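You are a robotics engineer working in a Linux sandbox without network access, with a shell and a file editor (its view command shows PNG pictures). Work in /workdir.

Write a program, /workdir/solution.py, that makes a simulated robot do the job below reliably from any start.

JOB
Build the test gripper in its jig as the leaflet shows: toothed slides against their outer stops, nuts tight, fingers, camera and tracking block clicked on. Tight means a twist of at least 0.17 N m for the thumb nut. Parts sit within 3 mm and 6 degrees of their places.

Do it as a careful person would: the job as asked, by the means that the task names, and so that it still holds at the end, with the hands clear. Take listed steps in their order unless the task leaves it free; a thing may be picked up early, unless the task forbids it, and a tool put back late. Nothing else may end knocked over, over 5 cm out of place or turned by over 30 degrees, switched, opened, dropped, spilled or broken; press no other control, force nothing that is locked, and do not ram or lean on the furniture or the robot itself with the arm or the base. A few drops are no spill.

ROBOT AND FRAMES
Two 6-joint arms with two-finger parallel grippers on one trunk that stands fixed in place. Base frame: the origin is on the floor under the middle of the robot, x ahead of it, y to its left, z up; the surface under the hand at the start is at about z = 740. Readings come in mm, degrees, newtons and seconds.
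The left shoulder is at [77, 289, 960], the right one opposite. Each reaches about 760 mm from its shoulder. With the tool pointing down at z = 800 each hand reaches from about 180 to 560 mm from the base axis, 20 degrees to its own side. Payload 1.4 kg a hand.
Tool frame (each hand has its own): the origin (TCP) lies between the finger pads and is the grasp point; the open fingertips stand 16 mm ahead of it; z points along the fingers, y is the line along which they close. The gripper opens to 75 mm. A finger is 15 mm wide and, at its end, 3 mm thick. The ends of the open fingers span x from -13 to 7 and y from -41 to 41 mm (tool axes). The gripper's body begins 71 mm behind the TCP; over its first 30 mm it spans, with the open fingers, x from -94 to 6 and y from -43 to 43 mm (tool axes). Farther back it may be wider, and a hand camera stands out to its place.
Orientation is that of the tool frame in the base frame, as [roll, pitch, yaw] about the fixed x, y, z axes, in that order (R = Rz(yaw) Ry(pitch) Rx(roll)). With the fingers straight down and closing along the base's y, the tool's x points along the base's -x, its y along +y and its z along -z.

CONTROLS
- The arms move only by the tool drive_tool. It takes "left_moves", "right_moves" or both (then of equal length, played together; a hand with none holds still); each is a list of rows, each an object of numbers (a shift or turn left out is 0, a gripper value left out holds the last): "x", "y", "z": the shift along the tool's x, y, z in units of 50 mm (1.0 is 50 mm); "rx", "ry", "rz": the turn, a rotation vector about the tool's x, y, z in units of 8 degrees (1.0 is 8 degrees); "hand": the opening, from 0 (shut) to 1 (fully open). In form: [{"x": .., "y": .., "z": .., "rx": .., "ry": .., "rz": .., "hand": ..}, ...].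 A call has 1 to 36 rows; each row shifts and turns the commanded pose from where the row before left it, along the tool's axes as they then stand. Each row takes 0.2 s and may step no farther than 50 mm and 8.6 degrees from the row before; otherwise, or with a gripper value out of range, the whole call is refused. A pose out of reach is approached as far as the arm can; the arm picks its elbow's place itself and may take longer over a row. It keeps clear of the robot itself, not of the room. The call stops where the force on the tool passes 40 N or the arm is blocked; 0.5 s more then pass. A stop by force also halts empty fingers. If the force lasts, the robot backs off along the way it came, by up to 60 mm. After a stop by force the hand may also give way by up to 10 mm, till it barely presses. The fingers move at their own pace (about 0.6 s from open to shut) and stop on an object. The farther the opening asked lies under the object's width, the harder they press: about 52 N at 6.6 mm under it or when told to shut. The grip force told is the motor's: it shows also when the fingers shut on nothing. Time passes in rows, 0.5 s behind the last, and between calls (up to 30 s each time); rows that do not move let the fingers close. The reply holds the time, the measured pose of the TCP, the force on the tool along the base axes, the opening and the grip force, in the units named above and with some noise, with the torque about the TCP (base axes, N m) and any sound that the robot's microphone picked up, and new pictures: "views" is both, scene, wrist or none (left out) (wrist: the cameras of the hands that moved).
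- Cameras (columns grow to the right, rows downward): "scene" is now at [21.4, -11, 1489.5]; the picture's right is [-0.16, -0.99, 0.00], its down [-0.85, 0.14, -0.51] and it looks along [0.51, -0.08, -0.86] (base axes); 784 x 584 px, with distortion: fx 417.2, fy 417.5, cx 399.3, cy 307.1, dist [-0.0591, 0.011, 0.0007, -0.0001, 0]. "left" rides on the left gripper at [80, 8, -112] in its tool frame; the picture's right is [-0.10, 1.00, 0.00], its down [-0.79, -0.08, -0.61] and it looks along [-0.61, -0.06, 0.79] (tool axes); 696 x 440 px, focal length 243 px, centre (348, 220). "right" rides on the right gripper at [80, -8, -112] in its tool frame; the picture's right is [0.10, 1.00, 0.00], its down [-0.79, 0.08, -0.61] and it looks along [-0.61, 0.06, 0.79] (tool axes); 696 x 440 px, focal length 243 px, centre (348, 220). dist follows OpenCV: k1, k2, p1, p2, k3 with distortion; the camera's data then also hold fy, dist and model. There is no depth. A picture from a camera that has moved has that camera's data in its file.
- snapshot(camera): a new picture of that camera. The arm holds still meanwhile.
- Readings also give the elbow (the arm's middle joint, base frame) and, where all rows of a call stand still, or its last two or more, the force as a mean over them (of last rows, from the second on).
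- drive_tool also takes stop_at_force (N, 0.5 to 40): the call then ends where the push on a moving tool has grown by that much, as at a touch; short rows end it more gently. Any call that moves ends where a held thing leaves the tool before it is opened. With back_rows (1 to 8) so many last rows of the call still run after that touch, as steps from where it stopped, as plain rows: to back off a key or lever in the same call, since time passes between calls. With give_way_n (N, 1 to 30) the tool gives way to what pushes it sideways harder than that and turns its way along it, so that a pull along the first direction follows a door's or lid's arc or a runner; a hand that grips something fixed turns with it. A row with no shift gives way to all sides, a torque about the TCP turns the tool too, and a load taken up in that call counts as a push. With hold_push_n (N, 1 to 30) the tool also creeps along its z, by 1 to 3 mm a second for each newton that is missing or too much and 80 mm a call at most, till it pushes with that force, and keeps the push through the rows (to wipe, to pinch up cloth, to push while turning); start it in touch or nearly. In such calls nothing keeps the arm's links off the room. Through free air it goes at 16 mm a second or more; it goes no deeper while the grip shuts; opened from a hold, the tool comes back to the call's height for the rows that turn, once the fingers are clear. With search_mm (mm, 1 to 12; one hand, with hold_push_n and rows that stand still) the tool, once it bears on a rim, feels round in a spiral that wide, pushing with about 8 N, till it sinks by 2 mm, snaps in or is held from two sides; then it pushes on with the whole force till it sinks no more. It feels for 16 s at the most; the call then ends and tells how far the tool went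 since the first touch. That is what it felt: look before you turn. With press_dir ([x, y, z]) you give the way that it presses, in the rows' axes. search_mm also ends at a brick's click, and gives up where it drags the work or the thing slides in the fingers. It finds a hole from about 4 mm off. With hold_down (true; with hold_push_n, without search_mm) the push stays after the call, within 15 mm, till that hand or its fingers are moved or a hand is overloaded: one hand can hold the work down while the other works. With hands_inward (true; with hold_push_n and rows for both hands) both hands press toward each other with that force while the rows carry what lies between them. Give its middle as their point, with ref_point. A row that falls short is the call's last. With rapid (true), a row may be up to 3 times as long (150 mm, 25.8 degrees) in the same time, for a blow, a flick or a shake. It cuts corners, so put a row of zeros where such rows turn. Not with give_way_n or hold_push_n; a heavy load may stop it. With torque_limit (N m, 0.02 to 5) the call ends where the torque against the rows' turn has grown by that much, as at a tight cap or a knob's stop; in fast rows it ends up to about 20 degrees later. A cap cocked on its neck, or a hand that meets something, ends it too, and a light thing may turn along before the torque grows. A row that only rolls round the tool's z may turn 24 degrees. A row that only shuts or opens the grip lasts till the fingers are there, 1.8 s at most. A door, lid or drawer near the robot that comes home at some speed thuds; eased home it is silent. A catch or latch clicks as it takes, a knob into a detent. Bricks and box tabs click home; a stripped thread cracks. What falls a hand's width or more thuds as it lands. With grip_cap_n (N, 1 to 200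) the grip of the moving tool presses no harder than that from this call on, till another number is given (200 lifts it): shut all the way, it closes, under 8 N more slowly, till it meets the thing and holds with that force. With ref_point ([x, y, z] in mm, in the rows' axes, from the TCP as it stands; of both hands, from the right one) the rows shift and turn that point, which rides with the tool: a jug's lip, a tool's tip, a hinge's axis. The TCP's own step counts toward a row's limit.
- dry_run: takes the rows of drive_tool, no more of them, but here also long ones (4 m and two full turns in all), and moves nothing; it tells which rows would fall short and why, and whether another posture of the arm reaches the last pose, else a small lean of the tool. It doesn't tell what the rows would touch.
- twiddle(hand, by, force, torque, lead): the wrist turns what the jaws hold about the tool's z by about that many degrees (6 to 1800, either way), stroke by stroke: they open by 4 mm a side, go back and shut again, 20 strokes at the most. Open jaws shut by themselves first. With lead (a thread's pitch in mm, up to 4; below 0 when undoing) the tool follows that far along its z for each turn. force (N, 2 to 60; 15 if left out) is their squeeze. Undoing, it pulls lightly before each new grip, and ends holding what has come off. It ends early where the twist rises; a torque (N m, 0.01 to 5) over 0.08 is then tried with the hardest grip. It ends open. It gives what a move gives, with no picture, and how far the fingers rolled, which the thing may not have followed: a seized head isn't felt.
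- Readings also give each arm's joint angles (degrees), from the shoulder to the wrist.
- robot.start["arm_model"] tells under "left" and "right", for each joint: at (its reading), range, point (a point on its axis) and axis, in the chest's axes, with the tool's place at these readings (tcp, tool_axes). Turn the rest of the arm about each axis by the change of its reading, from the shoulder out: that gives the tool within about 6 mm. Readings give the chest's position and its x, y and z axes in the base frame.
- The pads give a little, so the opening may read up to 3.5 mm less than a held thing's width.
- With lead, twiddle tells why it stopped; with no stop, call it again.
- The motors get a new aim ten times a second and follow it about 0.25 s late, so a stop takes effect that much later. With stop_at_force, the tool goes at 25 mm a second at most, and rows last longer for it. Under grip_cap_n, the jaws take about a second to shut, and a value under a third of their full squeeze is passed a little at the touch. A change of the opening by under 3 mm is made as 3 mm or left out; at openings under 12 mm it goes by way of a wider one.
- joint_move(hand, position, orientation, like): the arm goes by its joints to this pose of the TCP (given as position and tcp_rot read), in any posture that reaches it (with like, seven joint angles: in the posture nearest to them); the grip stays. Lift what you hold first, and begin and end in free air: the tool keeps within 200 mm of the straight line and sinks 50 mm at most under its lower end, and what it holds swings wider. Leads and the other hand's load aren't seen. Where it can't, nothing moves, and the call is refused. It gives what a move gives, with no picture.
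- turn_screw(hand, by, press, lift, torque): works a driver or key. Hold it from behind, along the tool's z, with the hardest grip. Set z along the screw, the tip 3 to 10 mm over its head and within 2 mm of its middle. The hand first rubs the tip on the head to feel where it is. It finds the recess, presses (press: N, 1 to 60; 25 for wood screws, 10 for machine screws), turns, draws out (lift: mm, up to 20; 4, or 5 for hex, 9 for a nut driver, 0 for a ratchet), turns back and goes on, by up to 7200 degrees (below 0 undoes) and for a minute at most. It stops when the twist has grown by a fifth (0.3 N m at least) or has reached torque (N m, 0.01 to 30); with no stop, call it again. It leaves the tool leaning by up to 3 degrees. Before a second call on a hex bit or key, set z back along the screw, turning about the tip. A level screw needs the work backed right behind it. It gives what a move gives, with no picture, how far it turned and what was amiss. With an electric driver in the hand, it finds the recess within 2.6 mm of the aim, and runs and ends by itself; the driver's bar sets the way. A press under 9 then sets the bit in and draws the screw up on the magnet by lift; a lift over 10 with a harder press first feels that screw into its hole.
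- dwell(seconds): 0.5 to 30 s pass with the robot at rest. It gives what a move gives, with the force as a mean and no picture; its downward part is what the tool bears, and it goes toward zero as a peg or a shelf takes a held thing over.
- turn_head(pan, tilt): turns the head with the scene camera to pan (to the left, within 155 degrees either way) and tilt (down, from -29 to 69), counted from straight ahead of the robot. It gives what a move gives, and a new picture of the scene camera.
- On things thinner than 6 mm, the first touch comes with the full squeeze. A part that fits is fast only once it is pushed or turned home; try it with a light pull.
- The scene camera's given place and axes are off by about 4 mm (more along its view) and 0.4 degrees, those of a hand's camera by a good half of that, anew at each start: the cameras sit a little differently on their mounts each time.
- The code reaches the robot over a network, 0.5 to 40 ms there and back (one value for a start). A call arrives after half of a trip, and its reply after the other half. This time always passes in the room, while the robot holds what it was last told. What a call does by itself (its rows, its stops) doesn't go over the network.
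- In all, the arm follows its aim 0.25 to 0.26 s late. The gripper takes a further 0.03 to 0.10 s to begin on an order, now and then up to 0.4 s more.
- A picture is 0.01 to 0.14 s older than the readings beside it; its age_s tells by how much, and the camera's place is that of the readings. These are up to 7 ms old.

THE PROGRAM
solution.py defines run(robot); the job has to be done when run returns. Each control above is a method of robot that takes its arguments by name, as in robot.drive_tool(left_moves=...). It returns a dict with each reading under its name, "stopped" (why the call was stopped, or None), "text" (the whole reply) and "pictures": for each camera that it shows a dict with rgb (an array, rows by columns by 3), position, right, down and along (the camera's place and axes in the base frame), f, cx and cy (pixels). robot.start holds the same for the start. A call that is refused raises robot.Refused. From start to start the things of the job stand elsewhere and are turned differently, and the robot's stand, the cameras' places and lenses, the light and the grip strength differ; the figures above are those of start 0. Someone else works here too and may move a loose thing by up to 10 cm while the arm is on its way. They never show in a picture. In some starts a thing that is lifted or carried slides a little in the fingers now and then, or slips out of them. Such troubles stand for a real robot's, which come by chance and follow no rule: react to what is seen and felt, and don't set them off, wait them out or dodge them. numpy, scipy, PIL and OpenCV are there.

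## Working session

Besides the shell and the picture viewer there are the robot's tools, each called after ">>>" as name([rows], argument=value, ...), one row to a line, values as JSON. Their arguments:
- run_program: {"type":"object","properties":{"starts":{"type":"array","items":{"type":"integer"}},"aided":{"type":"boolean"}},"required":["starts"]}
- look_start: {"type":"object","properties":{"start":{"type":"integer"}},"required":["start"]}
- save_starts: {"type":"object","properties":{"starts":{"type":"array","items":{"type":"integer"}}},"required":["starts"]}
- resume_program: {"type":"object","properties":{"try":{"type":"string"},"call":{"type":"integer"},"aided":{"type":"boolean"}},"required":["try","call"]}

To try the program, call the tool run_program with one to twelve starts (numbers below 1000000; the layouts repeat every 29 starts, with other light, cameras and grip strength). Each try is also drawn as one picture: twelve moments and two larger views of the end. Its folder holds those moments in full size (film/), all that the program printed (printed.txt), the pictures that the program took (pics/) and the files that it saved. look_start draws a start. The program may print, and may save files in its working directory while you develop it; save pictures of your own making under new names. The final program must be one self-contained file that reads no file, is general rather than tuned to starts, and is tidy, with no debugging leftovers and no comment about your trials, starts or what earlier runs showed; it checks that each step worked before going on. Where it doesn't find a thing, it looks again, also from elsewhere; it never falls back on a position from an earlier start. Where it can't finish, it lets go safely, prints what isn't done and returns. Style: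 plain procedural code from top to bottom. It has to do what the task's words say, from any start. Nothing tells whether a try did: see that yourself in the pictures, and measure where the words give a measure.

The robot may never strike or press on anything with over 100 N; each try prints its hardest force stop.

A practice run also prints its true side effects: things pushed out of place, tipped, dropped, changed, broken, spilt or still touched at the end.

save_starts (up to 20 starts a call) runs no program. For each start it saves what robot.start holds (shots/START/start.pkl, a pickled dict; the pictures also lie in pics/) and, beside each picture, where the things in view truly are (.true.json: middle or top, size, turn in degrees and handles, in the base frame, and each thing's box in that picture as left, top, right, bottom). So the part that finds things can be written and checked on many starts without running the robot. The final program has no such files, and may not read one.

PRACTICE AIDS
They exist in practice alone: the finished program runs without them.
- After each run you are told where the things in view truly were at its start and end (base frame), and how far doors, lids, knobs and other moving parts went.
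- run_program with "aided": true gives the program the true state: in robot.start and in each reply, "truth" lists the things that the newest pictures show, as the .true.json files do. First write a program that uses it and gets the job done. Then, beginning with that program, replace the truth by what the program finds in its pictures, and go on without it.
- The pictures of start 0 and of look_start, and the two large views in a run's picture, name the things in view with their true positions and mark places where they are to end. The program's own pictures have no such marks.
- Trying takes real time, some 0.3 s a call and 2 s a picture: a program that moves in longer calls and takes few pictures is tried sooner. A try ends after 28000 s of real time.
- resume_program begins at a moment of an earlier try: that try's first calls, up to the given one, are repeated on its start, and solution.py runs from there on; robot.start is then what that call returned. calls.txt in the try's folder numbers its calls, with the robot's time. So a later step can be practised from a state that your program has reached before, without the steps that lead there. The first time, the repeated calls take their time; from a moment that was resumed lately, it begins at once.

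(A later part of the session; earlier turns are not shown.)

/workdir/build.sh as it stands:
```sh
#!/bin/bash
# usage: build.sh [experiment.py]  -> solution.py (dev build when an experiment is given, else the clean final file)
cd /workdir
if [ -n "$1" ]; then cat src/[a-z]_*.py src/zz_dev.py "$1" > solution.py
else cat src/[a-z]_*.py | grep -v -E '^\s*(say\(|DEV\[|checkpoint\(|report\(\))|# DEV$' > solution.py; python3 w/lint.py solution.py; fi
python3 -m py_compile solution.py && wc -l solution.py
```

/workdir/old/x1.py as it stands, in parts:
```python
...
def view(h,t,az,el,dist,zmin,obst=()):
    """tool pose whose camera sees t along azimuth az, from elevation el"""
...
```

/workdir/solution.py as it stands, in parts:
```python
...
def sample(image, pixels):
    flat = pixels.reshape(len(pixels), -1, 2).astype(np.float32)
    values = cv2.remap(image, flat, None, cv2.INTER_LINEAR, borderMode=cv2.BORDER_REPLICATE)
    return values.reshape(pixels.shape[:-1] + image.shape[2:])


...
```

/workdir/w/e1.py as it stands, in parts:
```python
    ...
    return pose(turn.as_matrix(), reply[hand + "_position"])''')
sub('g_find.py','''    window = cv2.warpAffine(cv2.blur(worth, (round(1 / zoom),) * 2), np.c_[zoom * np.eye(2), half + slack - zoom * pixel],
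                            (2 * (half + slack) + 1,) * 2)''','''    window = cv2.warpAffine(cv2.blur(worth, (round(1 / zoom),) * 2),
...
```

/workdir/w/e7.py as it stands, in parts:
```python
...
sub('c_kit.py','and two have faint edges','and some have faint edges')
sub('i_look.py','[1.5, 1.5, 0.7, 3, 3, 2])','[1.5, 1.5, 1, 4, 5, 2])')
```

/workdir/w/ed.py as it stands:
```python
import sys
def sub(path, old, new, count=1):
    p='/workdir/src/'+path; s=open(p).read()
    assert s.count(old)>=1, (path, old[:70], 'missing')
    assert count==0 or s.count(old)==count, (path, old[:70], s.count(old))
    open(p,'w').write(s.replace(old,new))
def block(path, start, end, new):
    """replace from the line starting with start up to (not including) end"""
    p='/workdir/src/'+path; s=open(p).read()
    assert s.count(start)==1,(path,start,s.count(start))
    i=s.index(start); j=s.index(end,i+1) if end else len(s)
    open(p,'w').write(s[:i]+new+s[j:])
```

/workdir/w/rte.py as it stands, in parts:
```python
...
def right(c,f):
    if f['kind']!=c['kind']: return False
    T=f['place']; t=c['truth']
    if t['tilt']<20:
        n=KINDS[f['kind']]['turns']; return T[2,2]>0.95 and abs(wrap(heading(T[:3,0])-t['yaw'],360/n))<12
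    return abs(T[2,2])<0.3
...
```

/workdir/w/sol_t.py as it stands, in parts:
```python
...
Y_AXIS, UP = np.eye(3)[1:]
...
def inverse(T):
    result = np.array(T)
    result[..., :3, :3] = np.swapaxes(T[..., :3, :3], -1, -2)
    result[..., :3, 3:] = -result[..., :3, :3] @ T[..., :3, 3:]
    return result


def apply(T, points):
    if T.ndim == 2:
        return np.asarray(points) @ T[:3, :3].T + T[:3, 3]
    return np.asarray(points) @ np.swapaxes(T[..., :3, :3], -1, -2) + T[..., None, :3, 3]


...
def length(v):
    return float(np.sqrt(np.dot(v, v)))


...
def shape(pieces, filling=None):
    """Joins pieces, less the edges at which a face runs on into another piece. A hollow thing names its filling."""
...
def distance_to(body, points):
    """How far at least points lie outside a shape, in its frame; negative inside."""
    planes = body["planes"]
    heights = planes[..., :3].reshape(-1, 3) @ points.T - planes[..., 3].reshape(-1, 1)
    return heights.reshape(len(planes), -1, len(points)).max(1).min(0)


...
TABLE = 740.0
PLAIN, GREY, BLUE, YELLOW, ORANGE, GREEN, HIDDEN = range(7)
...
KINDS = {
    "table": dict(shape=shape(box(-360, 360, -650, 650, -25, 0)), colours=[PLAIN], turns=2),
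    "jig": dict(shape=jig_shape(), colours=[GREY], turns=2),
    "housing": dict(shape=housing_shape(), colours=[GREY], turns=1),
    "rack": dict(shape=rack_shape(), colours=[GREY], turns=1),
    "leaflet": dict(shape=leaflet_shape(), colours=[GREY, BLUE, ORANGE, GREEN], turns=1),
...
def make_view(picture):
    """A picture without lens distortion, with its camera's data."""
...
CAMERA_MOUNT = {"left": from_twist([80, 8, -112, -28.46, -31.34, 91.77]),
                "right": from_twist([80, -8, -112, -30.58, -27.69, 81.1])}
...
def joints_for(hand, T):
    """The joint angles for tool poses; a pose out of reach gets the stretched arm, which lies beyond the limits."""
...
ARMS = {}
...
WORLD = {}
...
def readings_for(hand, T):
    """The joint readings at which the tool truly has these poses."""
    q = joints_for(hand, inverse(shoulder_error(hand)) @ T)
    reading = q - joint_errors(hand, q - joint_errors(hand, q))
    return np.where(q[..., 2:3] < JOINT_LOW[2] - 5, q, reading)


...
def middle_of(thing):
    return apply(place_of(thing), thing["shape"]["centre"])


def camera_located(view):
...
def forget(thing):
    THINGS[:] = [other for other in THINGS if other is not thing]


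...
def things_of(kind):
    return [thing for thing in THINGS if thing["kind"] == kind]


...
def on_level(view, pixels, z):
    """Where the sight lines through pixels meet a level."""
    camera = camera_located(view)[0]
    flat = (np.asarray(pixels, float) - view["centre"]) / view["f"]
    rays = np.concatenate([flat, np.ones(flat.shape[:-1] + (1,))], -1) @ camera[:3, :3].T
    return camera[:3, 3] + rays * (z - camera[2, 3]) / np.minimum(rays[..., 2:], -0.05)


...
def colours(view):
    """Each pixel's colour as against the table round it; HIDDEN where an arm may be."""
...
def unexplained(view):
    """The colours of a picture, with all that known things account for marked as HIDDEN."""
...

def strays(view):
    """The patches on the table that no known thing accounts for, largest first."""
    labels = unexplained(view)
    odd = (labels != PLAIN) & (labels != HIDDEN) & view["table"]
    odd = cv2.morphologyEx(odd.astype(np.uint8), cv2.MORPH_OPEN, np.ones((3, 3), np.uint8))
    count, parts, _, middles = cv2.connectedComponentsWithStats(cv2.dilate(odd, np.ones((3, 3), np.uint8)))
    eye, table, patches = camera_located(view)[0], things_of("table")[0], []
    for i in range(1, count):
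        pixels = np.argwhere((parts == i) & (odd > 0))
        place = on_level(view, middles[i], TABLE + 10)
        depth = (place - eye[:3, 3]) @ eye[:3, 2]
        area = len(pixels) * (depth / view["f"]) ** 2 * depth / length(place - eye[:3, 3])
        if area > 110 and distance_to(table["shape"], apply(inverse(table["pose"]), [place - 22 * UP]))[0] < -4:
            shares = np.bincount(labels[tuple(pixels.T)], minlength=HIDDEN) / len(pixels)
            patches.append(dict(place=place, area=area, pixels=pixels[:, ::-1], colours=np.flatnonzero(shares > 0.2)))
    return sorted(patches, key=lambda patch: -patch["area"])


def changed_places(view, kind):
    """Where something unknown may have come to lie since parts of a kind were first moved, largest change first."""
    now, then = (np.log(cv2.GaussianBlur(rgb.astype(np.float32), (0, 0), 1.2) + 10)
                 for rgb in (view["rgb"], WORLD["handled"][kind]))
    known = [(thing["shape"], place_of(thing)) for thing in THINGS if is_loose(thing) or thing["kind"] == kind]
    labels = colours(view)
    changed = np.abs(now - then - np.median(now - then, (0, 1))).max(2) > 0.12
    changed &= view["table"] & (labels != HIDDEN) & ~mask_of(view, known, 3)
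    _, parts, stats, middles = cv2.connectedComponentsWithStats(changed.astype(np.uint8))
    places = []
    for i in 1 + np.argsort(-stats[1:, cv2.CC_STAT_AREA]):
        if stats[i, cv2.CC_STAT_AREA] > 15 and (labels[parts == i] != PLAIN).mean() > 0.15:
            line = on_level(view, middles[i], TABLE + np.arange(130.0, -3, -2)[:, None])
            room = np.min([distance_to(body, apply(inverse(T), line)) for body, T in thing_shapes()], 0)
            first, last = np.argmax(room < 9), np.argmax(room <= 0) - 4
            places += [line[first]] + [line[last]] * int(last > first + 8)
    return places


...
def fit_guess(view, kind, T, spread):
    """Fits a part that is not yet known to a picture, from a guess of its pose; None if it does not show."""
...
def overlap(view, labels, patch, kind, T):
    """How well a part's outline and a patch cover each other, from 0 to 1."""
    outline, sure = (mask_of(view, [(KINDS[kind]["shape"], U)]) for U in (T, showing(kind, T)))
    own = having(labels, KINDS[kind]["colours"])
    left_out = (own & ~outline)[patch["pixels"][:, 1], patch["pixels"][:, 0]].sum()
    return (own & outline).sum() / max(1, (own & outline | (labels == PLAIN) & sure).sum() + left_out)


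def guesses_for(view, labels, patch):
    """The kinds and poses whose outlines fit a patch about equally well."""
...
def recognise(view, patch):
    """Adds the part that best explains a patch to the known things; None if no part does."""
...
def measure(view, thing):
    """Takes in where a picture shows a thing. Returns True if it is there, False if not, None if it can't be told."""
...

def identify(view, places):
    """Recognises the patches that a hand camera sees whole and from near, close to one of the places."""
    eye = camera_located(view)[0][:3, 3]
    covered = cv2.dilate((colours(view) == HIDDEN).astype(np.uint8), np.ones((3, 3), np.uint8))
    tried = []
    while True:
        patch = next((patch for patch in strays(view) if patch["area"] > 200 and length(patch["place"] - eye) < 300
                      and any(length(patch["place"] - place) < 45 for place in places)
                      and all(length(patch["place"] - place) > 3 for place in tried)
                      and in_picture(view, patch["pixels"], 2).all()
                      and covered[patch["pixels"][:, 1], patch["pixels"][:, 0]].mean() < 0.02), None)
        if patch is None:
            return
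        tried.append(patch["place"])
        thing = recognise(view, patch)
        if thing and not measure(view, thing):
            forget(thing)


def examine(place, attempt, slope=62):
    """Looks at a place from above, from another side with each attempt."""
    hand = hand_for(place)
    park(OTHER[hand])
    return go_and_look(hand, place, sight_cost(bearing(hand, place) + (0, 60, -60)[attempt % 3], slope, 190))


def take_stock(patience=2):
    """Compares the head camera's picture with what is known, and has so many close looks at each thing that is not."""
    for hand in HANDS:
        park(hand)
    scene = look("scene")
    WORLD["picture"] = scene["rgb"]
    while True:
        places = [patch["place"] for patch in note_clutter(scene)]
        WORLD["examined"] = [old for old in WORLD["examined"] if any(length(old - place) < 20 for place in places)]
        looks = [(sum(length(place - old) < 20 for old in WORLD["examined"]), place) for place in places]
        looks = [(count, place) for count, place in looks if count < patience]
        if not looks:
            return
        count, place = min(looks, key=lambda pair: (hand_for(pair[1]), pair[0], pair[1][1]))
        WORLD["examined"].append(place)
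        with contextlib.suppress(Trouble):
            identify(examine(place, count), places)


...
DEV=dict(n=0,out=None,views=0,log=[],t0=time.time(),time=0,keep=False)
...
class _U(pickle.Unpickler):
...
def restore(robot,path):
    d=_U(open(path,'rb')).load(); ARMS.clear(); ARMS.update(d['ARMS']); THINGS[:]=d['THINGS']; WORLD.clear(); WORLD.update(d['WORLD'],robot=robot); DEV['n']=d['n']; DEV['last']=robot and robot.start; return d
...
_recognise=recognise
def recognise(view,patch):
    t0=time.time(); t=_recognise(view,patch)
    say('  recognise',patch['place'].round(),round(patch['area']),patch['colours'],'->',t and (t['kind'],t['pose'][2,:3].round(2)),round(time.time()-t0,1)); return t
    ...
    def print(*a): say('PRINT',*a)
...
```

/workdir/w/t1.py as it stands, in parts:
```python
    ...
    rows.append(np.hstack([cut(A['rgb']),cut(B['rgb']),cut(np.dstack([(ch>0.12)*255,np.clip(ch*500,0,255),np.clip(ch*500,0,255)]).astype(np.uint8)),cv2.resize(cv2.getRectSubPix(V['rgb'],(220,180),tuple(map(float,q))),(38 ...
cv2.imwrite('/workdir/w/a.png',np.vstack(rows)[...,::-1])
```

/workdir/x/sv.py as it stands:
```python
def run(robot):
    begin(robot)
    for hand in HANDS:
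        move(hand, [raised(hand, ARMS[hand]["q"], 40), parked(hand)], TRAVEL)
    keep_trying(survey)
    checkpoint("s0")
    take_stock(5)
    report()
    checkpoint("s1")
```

```bash
cd /workdir; grep -E "recognise|look right|finger" runs/083_start96420/out.txt | cut -c1-170 | tail -50; python3 - <<'E'
import glob,pickle,cv2,numpy as np
out=[]
for f in sorted(glob.glob('/workdir/runs/083_start96420/v*.pkl')):
    v=pickle.load(open(f,'rb'))
    P=np.linalg.inv(v['C'])@[609,-224,750,1]
    if P[2]<30: continue
    u=np.array(v['centre'])+v['f']*P[:2]/P[2]
    im=cv2.imdecode(v['png'],1)
    if (np.linalg.norm(P[:3])<270 or v['camera']=='scene') and 30<u[0]<im.shape[1]-30 and 30<u[1]<im.shape[0]-30:
        h=int(v['f']*80/P[2]); c=cv2.resize(cv2.getRectSubPix(im,(2*h,2*h),tuple(u)),(300,300),interpolation=cv2.INTER_CUBIC)
        cv2.putText(c,f[-8:-4],(3,14),0,0.5,(255,0,255),1); out.append(c)
out=out[:10]
while len(out)%5: out.append(np.zeros((300,300,3),np.uint8))
cv2.imwrite('/workdir/w/a.png',np.vstack([np.hstack(out[i:i+5]) for i in range(0,len(out),5)]))
E
```

```text
[21 t54 r22]   look right hous71 jig!31 [1.02, 1.02] 
[24 t63 r25]   look right hous62 jig?40 [1.02, 1.02] 
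[26 t70 r27]   look right hous54 jig62 rack58 
[28 t75 r28]   look right hous59 jig50 
[30 t79 r31]   look right hous58 jig?34 [0.92, 0.92] 
[32 t83 r33]   look right hous59 rack?31 jig53 [1.41, 1.42] 
[36 t92 r40]   recognise [330. 261. 750.] 1637 [1 4] -> ('servo', array([-0.,  0.,  1.])) 3.6
[36 t92 r43]   recognise [293.  30. 750.] 539 [3] -> ('nut', array([-0.,  0.,  1.])) 2.7
[36 t92 r45]   recognise [407.  74. 750.] 506 [3] -> ('nut', array([-0.,  0.,  1.])) 2.4
[38 t106 r51]   recognise [634. 244. 750.] 4000 [1] -> ('cover', array([-0.,  0.,  1.])) 2.1
[40 t110 r56]   recognise [522. 489. 750.] 7964 [1 3] -> None 4.0
[40 t110 r60]   recognise [436. 358. 750.] 600 [1] -> ('block', array([-0., -0.,  1.])) 3.7
[40 t110 r63]   recognise [480. 302. 750.] 462 [3] -> ('pinion', array([ 0., -0.,  1.])) 2.7
[44 t126 r72]   recognise [522. 470. 750.] 8307 [1 3] -> None 3.7
[47 t135 r75]   look right hous69 jig59 rack55 
[47 t135 r76]   recognise [ 417. -261.  750.] 1080 [3] -> ('slide', array([-0., -0.,  1.])) 1.3
[47 t135 r80]   recognise [ 457. -142.  750.] 636 [1] -> ('camera', array([0., 1., 0.])) 3.3
[49 t143 r82]   look right slid53 rack?33 [0.86, 0.86] 
[49 t143 r85]   recognise [ 612. -215.  750.] 2221 [1 2] -> ('finger', array([-0.19,  0.98, -0.04])) 3.1
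[49 t143 r87]   recognise [ 607. -242.  750.] 945 [2] -> ('finger', array([-0.06,  0.99,  0.1 ])) 1.4
[51 t151 r90]   look right hous60 jig72 rack54 slid63 came49 
[51 t151 r91]   recognise [ 389. -170.  750.] 1032 [3] -> ('slide', array([-0., -0.,  1.])) 1.2
[51 t151 r91]   recognise [520. -96. 750.] 398 [4] -> ('tip', array([ 0., -0.,  1.])) 0.3
[53 t156 r94]   look right rack?37 slid44 fing64 fing75 tip73 [2.98, 2.92] 
[53 t156 r95]   recognise [ 671. -142.  750.] 458 [4] -> ('tip', array([0., 0., 1.])) 0.9
[55 t160 r97]   look right tip80 fing?30 tip78 fing?43 rack!31 jig74 [3.31, 3.36] 
[55 t160 r98]   recognise [652. -26. 750.] 6860 [2] -> ('deck', array([0., 0., 1.])) 1.3
[57 t165 r101]   look right rack52 slid63 fing71 fing78 card71 came46 tip84 
[57 t165 r101] finger [ 620.1 -201.6  748.3] 55.5 [-0.21  0.97 -0.08]
[57 t165 r101] finger [ 603.3 -246.8  751.1] -52.2 [-0.07  0.99  0.13]
[61 t173 r108]   recognise [520. 480. 750.] 8478 [1 3] -> None 3.2
[63 t178 r115]   recognise [517. 478. 750.] 8377 [1 3] -> None 3.7
[65 t185 r121]   recognise [519. 477. 750.] 8363 [1 3] -> None 3.8
[65 t185 r121] finger [ 620.1 -201.6  748.3] 55.6 [-0.21  0.97 -0.08]
[65 t185 r121] finger [ 603.3 -246.8  751.1] -52.2 [-0.07  0.99  0.13]
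```

View /workdir/w/a.png

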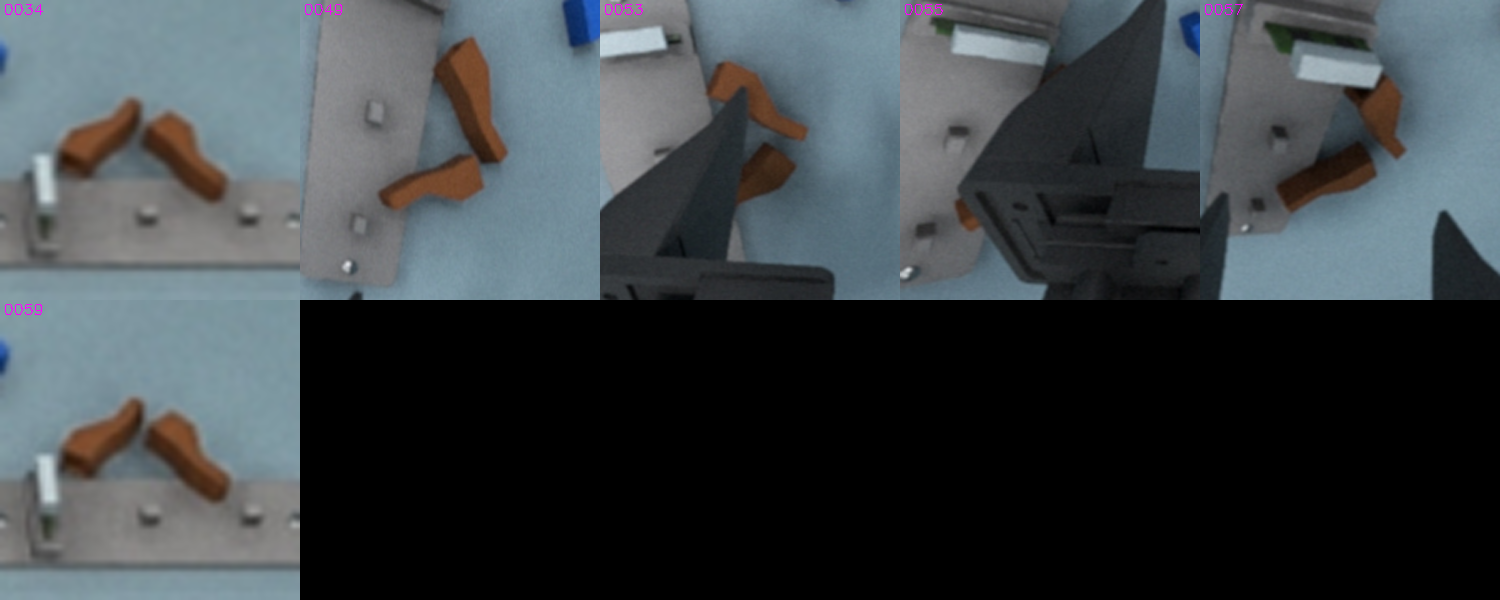

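```bash
cd /workdir; grep -n "def camera_located" -A14 src/f_world.py; grep -n "def make_view" -A16 src/*.py | cut -c1-170; grep -n "def joints_for" -A6 src/e_arm.py | cut -c1-170; grep -n "def place_of" -A8 src/f_world.py;  grep -n "^CAMERA_MOUNT" -A3 src/*.py | cut -c1-170; python3 - <<'E'
import glob,json,cv2,numpy as np,os
out=[]
fs=sorted(glob.glob('runs/082_start96420/pics/*right.json'),key=lambda f:int(os.path.basename(f).split('_')[0]))
names=[]
for f in fs:
    j=json.load(open(f)); d=np.array([609,-224,750])-np.array(j['position']); c=np.array([d@j['right'],d@j['down'],d@j['along']])
    if c[2]<40: continue
    u,v=j['cx']+j['f']*c[0]/c[2],j['cy']+j['f']*c[1]/c[2]
    if 100<u<600 and 60<v<380 and np.linalg.norm(d)<260:
        im=cv2.imread(f[:-5]+'.png'); h=int(243*85/c[2]); c=cv2.resize(cv2.getRectSubPix(im,(2*h,2*h),(u,v)),(220,220),interpolation=cv2.INTER_CUBIC)
        n=os.path.basename(f)[:-5]; cv2.putText(c,n,(3,14),0,0.5,(255,0,255),1); out.append(c); names.append(n)
print(names)
out=out[:6]+out[-8:]
while len(out)%7: out.append(np.zeros((220,220,3),np.uint8))
cv2.imwrite('w/a.png',np.vstack([np.hstack(out[i:i+7]) for i in range(0,len(out),7)]))
E
```

```text
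135:def camera_located(view):
136-    if view["camera"] == "scene":
137-        T, rates = view["told"] @ from_twist(WORLD["head"]), located(None)[1]
138-        rates[:, slot(HEAD_SLOT)] = adjoint(T)
139-        return T, rates
140-    hand = view["camera"]
141-    tool, rates = located(hand)
142-    T = tool @ CAMERA_MOUNT[hand] @ from_twist(ARMS[hand]["errors"][MOUNT])
143-    rates[:, arm_slot(hand, MOUNT)] = adjoint(T)
144-    return T, rates
145-
146-
147-def relative(first, second):
148-    """The second located thing as seen from the first, with the rates of its twist in its own frame."""
149-    return inverse(first[0]) @ second[0], adjoint(inverse(second[0])) @ (second[1] - first[1])
src/d_edges.py:8:def make_view(picture):
src/d_edges.py-9-    """A picture without lens distortion, with its camera's data."""
src/d_edges.py-10-    rgb = np.ascontiguousarray(picture["rgb"])
src/d_edges.py-11-    f, centre = float(picture["f"]), np.array([picture["cx"], picture["cy"]], float)
src/d_edges.py-12-    if "dist" in picture:
src/d_edges.py-13-        lens = np.array([[f, 0, centre[0]], [0, picture.get("fy", f), centre[1]], [0, 0, 1]])
src/d_edges.py-14-        ideal = np.array([[f, 0, centre[0]], [0, f, centre[1]], [0, 0, 1]])
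src/d_edges.py-15-        maps = cv2.initUndistortRectifyMap(lens, np.array(picture["dist"], float), None, ideal,
src/d_edges.py-16-                                           rgb.shape[1::-1], cv2.CV_32FC1)
src/d_edges.py-17-        rgb = cv2.remap(rgb, maps[0], maps[1], cv2.INTER_CUBIC, borderMode=cv2.BORDER_REPLICATE)
src/d_edges.py-18-    axes = Rotation.from_matrix(np.c_[picture["right"], picture["down"], picture["along"]]).as_matrix()
src/d_edges.py-19-    return dict(rgb=rgb, smooth=cv2.GaussianBlur(rgb.astype(np.float32), (0, 0), 0.6), f=f, centre=centre - 0.5,
src/d_edges.py-20-                told=pose(axes, picture["position"]), fields={})
src/d_edges.py-21-
src/d_edges.py-22-
src/d_edges.py-23-def project(view, points):
src/d_edges.py-24-    return points[..., :2] / np.maximum(points[..., 2:], 1e-3) * view["f"] + view["centre"]
73:def joints_for(hand, T):
74-    """The joint angles for tool poses; a pose out of reach gets the stretched arm, which lies beyond the limits."""
75-    s = SIDE[hand]
76-    wrist = (T @ inverse(WRIST_TO_TOOL))[..., :3, 3] - shoulder(hand)
77-    swing = heading(wrist)
78-    M = rz(-swing) @ T
79-    pitch = np.arctan2(M[..., 0, 2], M[..., 2, 2]) % (2 * np.pi)
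125:def place_of(of):
126-    if isinstance(of, dict):
127-        return of["pose"] if of["parent"] is None else place_of(of["parent"]) @ of["pose"]
128-    return true_frames(of, ARMS[of]["q"])[6] @ from_twist(ARMS[of]["errors"][JITTER])
129-
130-
131-def middle_of(thing):
132-    return apply(place_of(thing), thing["shape"]["centre"])
133-
src/e_arm.py:17:CAMERA_MOUNT = {"left": from_twist([80, 8, -112, -28.46, -31.34, 91.77]),
src/e_arm.py-18-                "right": from_twist([80, -8, -112, -30.58, -27.69, 81.1])}
src/e_arm.py-19-
src/e_arm.py-20-
['063_right', '070_right', '110_right', '112_right', '116_right', '715_right', '726_right', '737_right', '754_right', '765_right', '776_right', '787_right']
```

View /workdir/w/a.png

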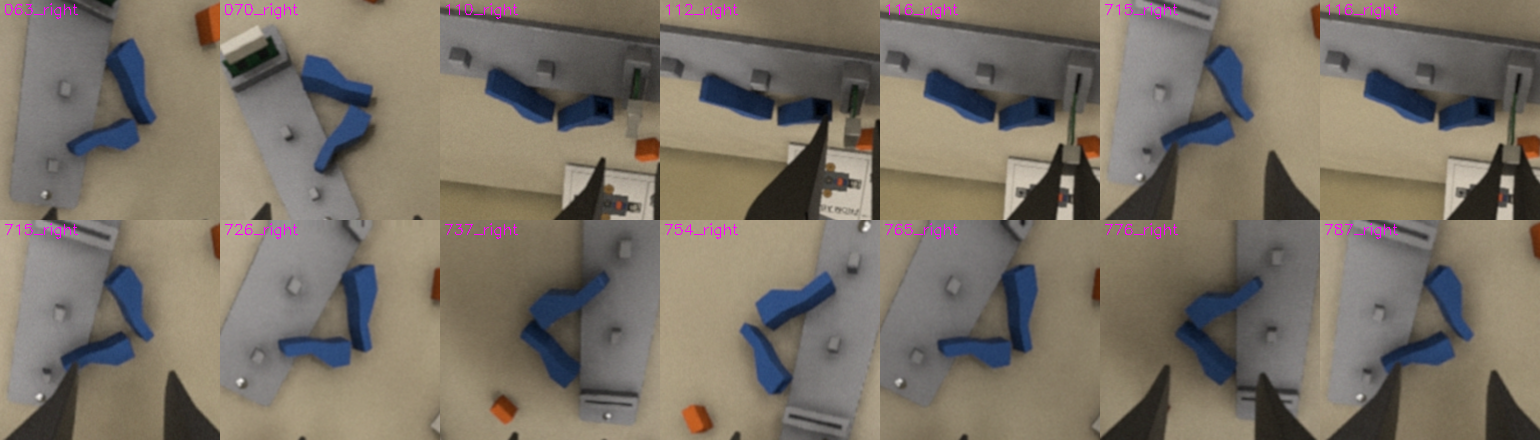

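```bash
cd /workdir; cp solution.py w/sol_t.py; cat > w/rp.py <<'E'
import pickle,json,cv2,sys,numpy as np
import sol_t as S
S.DEV['out']=open('/dev/null','w')
def setup(name):
    S.restore(None,'/workdir/runs/083_start96420/ck_s0.pkl')
    for t in S.things_of('finger')+S.things_of('card')*(int(name.split('_')[0])>200): S.forget(t)
    j=json.load(open(f'/workdir/runs/082_start96420/pics/{name}.json')); j['rgb']=cv2.imread(f'/workdir/runs/082_start96420/pics/{name}.png')[...,::-1]
    v=dict(S.make_view(j),camera='right')
    S.ARMS['right']['q']=S.joints_for('right',v['told']@S.inverse(S.CAMERA_MOUNT['right']))
    S.ARMS['right']['opening']=75
    S.measure(v,S.things_of('rack')[0])
    return v
names=['063_right','070_right','715_right','726_right','737_right','754_right','765_right','776_right','787_right']
if __name__=='__main__':
  for name in names:
    v=setup(name)
    for p in S.strays(v):
        if S.length(p['place']-[609,-224,750])<45 and p['area']>200:
            labels=S.unexplained(v); r=[]
            for kind,T in S.guesses_for(v,labels,p):
                f=S.fit_guess(v,kind,T,S.PROPPED)
                if f: r.append((round(f['merit'],2),round(f['met'],2),round(S.overlap(v,labels,p,kind,f['place']),2),kind))
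            print(name,p['place'].round(),round(p['area']),p['colours'],sorted(r)[::-1][:3],'->',bool(S._recognise(v,p)))
E
cd w; time python3 rp.py
```

```text
063_right [ 611. -218.  750.] 2214 [1 2] [(0.68, 0.69, 0.59, 'finger'), (0.49, 0.5, 0.6, 'finger'), (0.37, 0.39, 0.41, 'finger')] -> False
070_right [ 611. -219.  750.] 2151 [2] [(0.78, 0.79, 0.58, 'finger'), (0.42, 0.42, 0.58, 'finger'), (0.42, 0.42, 0.56, 'finger')] -> False
715_right [ 611. -219.  750.] 2186 [1 2] [(0.75, 0.75, 0.48, 'finger'), (0.71, 0.72, 0.52, 'finger'), (0.5, 0.5, 0.48, 'finger')] -> False
726_right [ 610. -217.  750.] 2197 [1 2] [(0.7, 0.72, 0.59, 'finger'), (0.52, 0.53, 0.58, 'finger'), (0.37, 0.39, 0.41, 'finger')] -> False
737_right [ 610. -224.  750.] 2121 [2] [(0.65, 0.65, 0.52, 'finger'), (0.45, 0.47, 0.48, 'finger'), (0.37, 0.38, 0.49, 'finger')] -> False
754_right [ 609. -224.  750.] 2252 [1 2] [(0.81, 0.82, 0.57, 'finger'), (0.48, 0.48, 0.57, 'finger'), (0.44, 0.44, 0.48, 'finger')] -> False
765_right [ 611. -218.  750.] 2203 [1 2] [(0.71, 0.72, 0.58, 'finger'), (0.49, 0.49, 0.59, 'finger'), (0.38, 0.39, 0.46, 'finger')] -> False
776_right [ 610. -223.  750.] 2227 [1 2] [(0.67, 0.67, 0.5, 'finger'), (0.66, 0.68, 0.5, 'finger'), (0.48, 0.49, 0.51, 'finger')] -> False
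787_right [ 611. -219.  750.] 2183 [1 2] [(0.74, 0.75, 0.48, 'finger'), (0.68, 0.7, 0.52, 'finger'), (0.55, 0.56, 0.47, 'finger')] -> False
real	1m0.452s
user	1m0.409s
sys	0m0.446s
```

```bash
cd /workdir/w; python3 - <<'E'
from ed import *
block('g_find.py','def strays(view):','def changed_places(view, kind):','''def make_patch(view, labels, pixels):
    """The place, area and colours of some pixels."""
    eye, place = camera_located(view)[0], on_level(view, pixels.mean(0), TABLE + 10)
    depth = (place - eye[:3, 3]) @ eye[:3, 2]
    area = len(pixels) * (depth / view["f"]) ** 2 * depth / length(place - eye[:3, 3])
    shares = np.bincount(labels[pixels[:, 1], pixels[:, 0]], minlength=HIDDEN) / len(pixels)
    return dict(place=place, area=area, pixels=pixels, colours=np.flatnonzero(shares > 0.2))


def strays(view):
    """The patches on the table that no known thing accounts for, largest first."""
    labels = unexplained(view)
    odd = (labels != PLAIN) & (labels != HIDDEN) & view["table"]
    odd = cv2.morphologyEx(odd.astype(np.uint8), cv2.MORPH_OPEN, np.ones((3, 3), np.uint8))
    count, parts = cv2.connectedComponents(cv2.dilate(odd, np.ones((3, 3), np.uint8)))
    table, patches = things_of("table")[0], []
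    for i in range(1, count):
        patch = make_patch(view, labels, np.argwhere((parts == i) & (odd > 0))[:, ::-1])
        under = apply(inverse(table["pose"]), [patch["place"] - 22 * UP])
        if patch["area"] > 110 and distance_to(table["shape"], under)[0] < -4:
            patches.append(patch)
    return sorted(patches, key=lambda patch: -patch["area"])


def halves(view, patch):
    """Cuts a patch in two across its length, since two parts that touch make one patch."""
    spread = patch["pixels"] - patch["pixels"].mean(0)
    side = spread @ np.linalg.svd(spread, full_matrices=False)[2][0] > 0
    return [make_patch(view, colours(view), patch["pixels"][half]) for half in (side, ~side)]


''')
sub('i_look.py','''def identify(view, places):
    """Recognises the patches that a hand camera sees whole and from near, close to one of the places."""''','''def identify(view, places, cutting):
    """Recognises the patches, or else their halves, that a hand camera sees whole and near, at one of the places."""''')
sub('i_look.py','''        thing = recognise(view, patch)
        if thing and not measure(view, thing):
            forget(thing)
''','''        for piece in [patch] + (halves(view, patch) if cutting else []):
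            thing = recognise(view, piece)
            if thing and measure(view, thing):
                break
            forget(thing)
''')
sub('i_look.py','''            identify(examine(place, count), places)''','''            identify(examine(place, count), places, count > 1)''')
E
cd ..; grep -n "identify(\|strays(" src/*.py; ./build.sh x/sv.py; cp solution.py w/sol_t.py; cd w; cat > rp2.py <<'E'
from rp import *
for name in names:
    v=setup(name)
    S.identify(v,[np.array([609,-224,750.])],True)
    print(name,[(S.middle_of(t).round(),round(t['met'],2)) for t in S.things_of('finger')],flush=True)
E
cat > rp3.py <<'E'
import pickle,cv2,glob,re,numpy as np
import sol_t as S
S.DEV['out']=open('/dev/null','w')
for d in sorted(glob.glob('/workdir/runs/077_start*'))+['/workdir/runs/083_start96420']:
    L=[l for l in open(d+'/out.txt') if 'recognise' in l and '-> None' in l and re.search(r'\] ([6-9]\d\d\d) \[1 3\]',l)]
    for n in sorted({int(l[1:].split()[0]) for l in L})[:2]:
        S.restore(None,d+'/ck_s0.pkl')
        for t in list(S.THINGS):
            if 'grips' in S.KINDS[t['kind']]: S.forget(t)
        S.WORLD['handled']={k:None for k in S.KINDS}
        r=pickle.load(open(f'{d}/v{n:04d}.pkl','rb')); rgb=cv2.imdecode(r['png'],1); h=r['camera']
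        v=dict(rgb=rgb,smooth=cv2.GaussianBlur(rgb.astype(np.float32),(0,0),0.6),f=r['f'],centre=r['centre'],told=r['told'],fields={},camera=h)
        S.ARMS[h]['q']=S.readings_for(h,r['hands'][h][0]); S.ARMS[h]['opening']=r['hands'][h][1]
        for p in S.strays(v):
            if p['area']>6000 and list(p['colours'])==[1,3]:
                res=[S._recognise(v,q) for q in S.halves(v,p)]
                print(d[-12:],n,round(p['area']),[t and t['kind'] for t in res],flush=True)
E
(python3 rp2.py > rp2.txt 2>&1 & python3 rp3.py > rp3.txt 2>&1; wait); cat rp2.txt rp3.txt
```

```text
src/g_find.py:73:def strays(view):
src/g_find.py:278:               for patch in strays(view) if patch["area"] > 2000]
src/i_look.py:175:    patches, WORLD["clutter"] = strays(view), []
src/i_look.py:185:def identify(view, places, cutting):
src/i_look.py:191:        patch = next((patch for patch in strays(view) if patch["area"] > 200 and length(patch["place"] - eye) < 300
src/i_look.py:229:            identify(examine(place, count), places, count > 1)
3010 solution.py
063_right [(array([ 604., -249.,  747.]), 0.67), (array([ 621., -203.,  745.]), 0.75)]
070_right [(array([ 602., -246.,  745.]), 0.8), (array([ 619., -202.,  747.]), 0.79)]
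715_right [(array([ 603., -249.,  748.]), 0.76), (array([ 621., -202.,  745.]), 0.59)]
726_right [(array([ 604., -247.,  746.]), 0.64), (array([ 620., -201.,  745.]), 0.74)]
737_right [(array([ 619., -201.,  748.]), 0.71), (array([ 603., -245.,  747.]), 0.66)]
754_right [(array([ 620., -200.,  746.]), 0.71), (array([ 603., -246.,  749.]), 0.82)]
765_right [(array([ 604., -247.,  746.]), 0.63), (array([ 621., -201.,  744.]), 0.75)]
776_right [(array([ 619., -202.,  748.]), 0.69), (array([ 603., -246.,  748.]), 0.67)]
787_right [(array([ 603., -249.,  748.]), 0.76), (array([ 620., -203.,  747.]), 0.68)]
_start290000 37 8019 [None, None]
_start290000 41 8608 [None, None]
_start348002 40 8039 [None, None]
_start348002 44 8056 [None, None]
_start377003 40 8152 [None, None]
_start377003 46 8478 [None, None]
_start406004 42 8580 [None, None]
_start406004 44 8309 [None, None]
_start464005 45 8129 [None, None]
_start464005 47 8608 [None, None]
_start493006 39 6767 [None, None]
_start493006 45 8194 [None, None]
_start522007 47 8540 [None, None]
_start551008 42 8616 [None, None]
_start580024 41 7399 [None, None]
_start986028 47 7896 [None, None]
_start986028 51 7958 [None, None]
3_start96420 40 7941 [None, None]
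3_start96420 44 8288 [None, None]
```

```bash
cd /workdir; ./build.sh; cp solution.py old/final_084.py; md5sum solution.py; diff old/final_080.py solution.py | head -90; python3 -c "
import random
random.seed(84)
print([29*random.randrange(100,34000)+k for k in [24,24]+random.sample([k for k in range(29) if k!=24],21)])"
```

```text
unused top: []
unused in plan_slanted_grasp ['row']
unused in retighten ['attempt']
blank runs: []
2916 solution.py
c361cae1ac7a5050fa26f2570374f334  solution.py
1317a1318,1326
> def make_patch(view, labels, pixels):
>     """The place, area and colours of some pixels."""
>     eye, place = camera_located(view)[0], on_level(view, pixels.mean(0), TABLE + 10)
>     depth = (place - eye[:3, 3]) @ eye[:3, 2]
>     area = len(pixels) * (depth / view["f"]) ** 2 * depth / length(place - eye[:3, 3])
>     shares = np.bincount(labels[pixels[:, 1], pixels[:, 0]], minlength=HIDDEN) / len(pixels)
>     return dict(place=place, area=area, pixels=pixels, colours=np.flatnonzero(shares > 0.2))
> 
> 
1323,1324c1332,1333
<     count, parts, _, middles = cv2.connectedComponentsWithStats(cv2.dilate(odd, np.ones((3, 3), np.uint8)))
<     eye, table, patches = camera_located(view)[0], things_of("table")[0], []
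---
>     count, parts = cv2.connectedComponents(cv2.dilate(odd, np.ones((3, 3), np.uint8)))
>     table, patches = things_of("table")[0], []
1326,1332c1335,1338
<         pixels = np.argwhere((parts == i) & (odd > 0))
<         place = on_level(view, middles[i], TABLE + 10)
<         depth = (place - eye[:3, 3]) @ eye[:3, 2]
<         area = len(pixels) * (depth / view["f"]) ** 2 * depth / length(place - eye[:3, 3])
<         if area > 110 and distance_to(table["shape"], apply(inverse(table["pose"]), [place - 22 * UP]))[0] < -4:
<             shares = np.bincount(labels[tuple(pixels.T)], minlength=HIDDEN) / len(pixels)
<             patches.append(dict(place=place, area=area, pixels=pixels[:, ::-1], colours=np.flatnonzero(shares > 0.2)))
---
>         patch = make_patch(view, labels, np.argwhere((parts == i) & (odd > 0))[:, ::-1])
>         under = apply(inverse(table["pose"]), [patch["place"] - 22 * UP])
>         if patch["area"] > 110 and distance_to(table["shape"], under)[0] < -4:
>             patches.append(patch)
1335a1342,1348
> def halves(view, patch):
>     """Cuts a patch in two across its length, since two parts that touch make one patch."""
>     spread = patch["pixels"] - patch["pixels"].mean(0)
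>     side = spread @ np.linalg.svd(spread, full_matrices=False)[2][0] > 0
>     return [make_patch(view, colours(view), patch["pixels"][half]) for half in (side, ~side)]
> 
> 
1872,1873c1885,1886
< def identify(view, places):
<     """Recognises the patches that a hand camera sees whole and from near, close to one of the places."""
---
> def identify(view, places, cutting):
>     """Recognises the patches, or else their halves, that a hand camera sees whole and near, at one of the places."""
1886,1887c1899,1902
<         thing = recognise(view, patch)
<         if thing and not measure(view, thing):
---
>         for piece in [patch] + (halves(view, patch) if cutting else []):
>             thing = recognise(view, piece)
>             if thing and measure(view, thing):
>                 break
1914c1929
<             identify(examine(place, count), places)
---
>             identify(examine(place, count), places, count > 1)
[420031, 241942, 902619, 86168, 977383, 86653, 286825, 91466, 952579, 557245, 207530, 25302, 461882, 387596, 805827, 260805, 558929, 216854, 519262, 232917, 197236, 142148, 887173]
```

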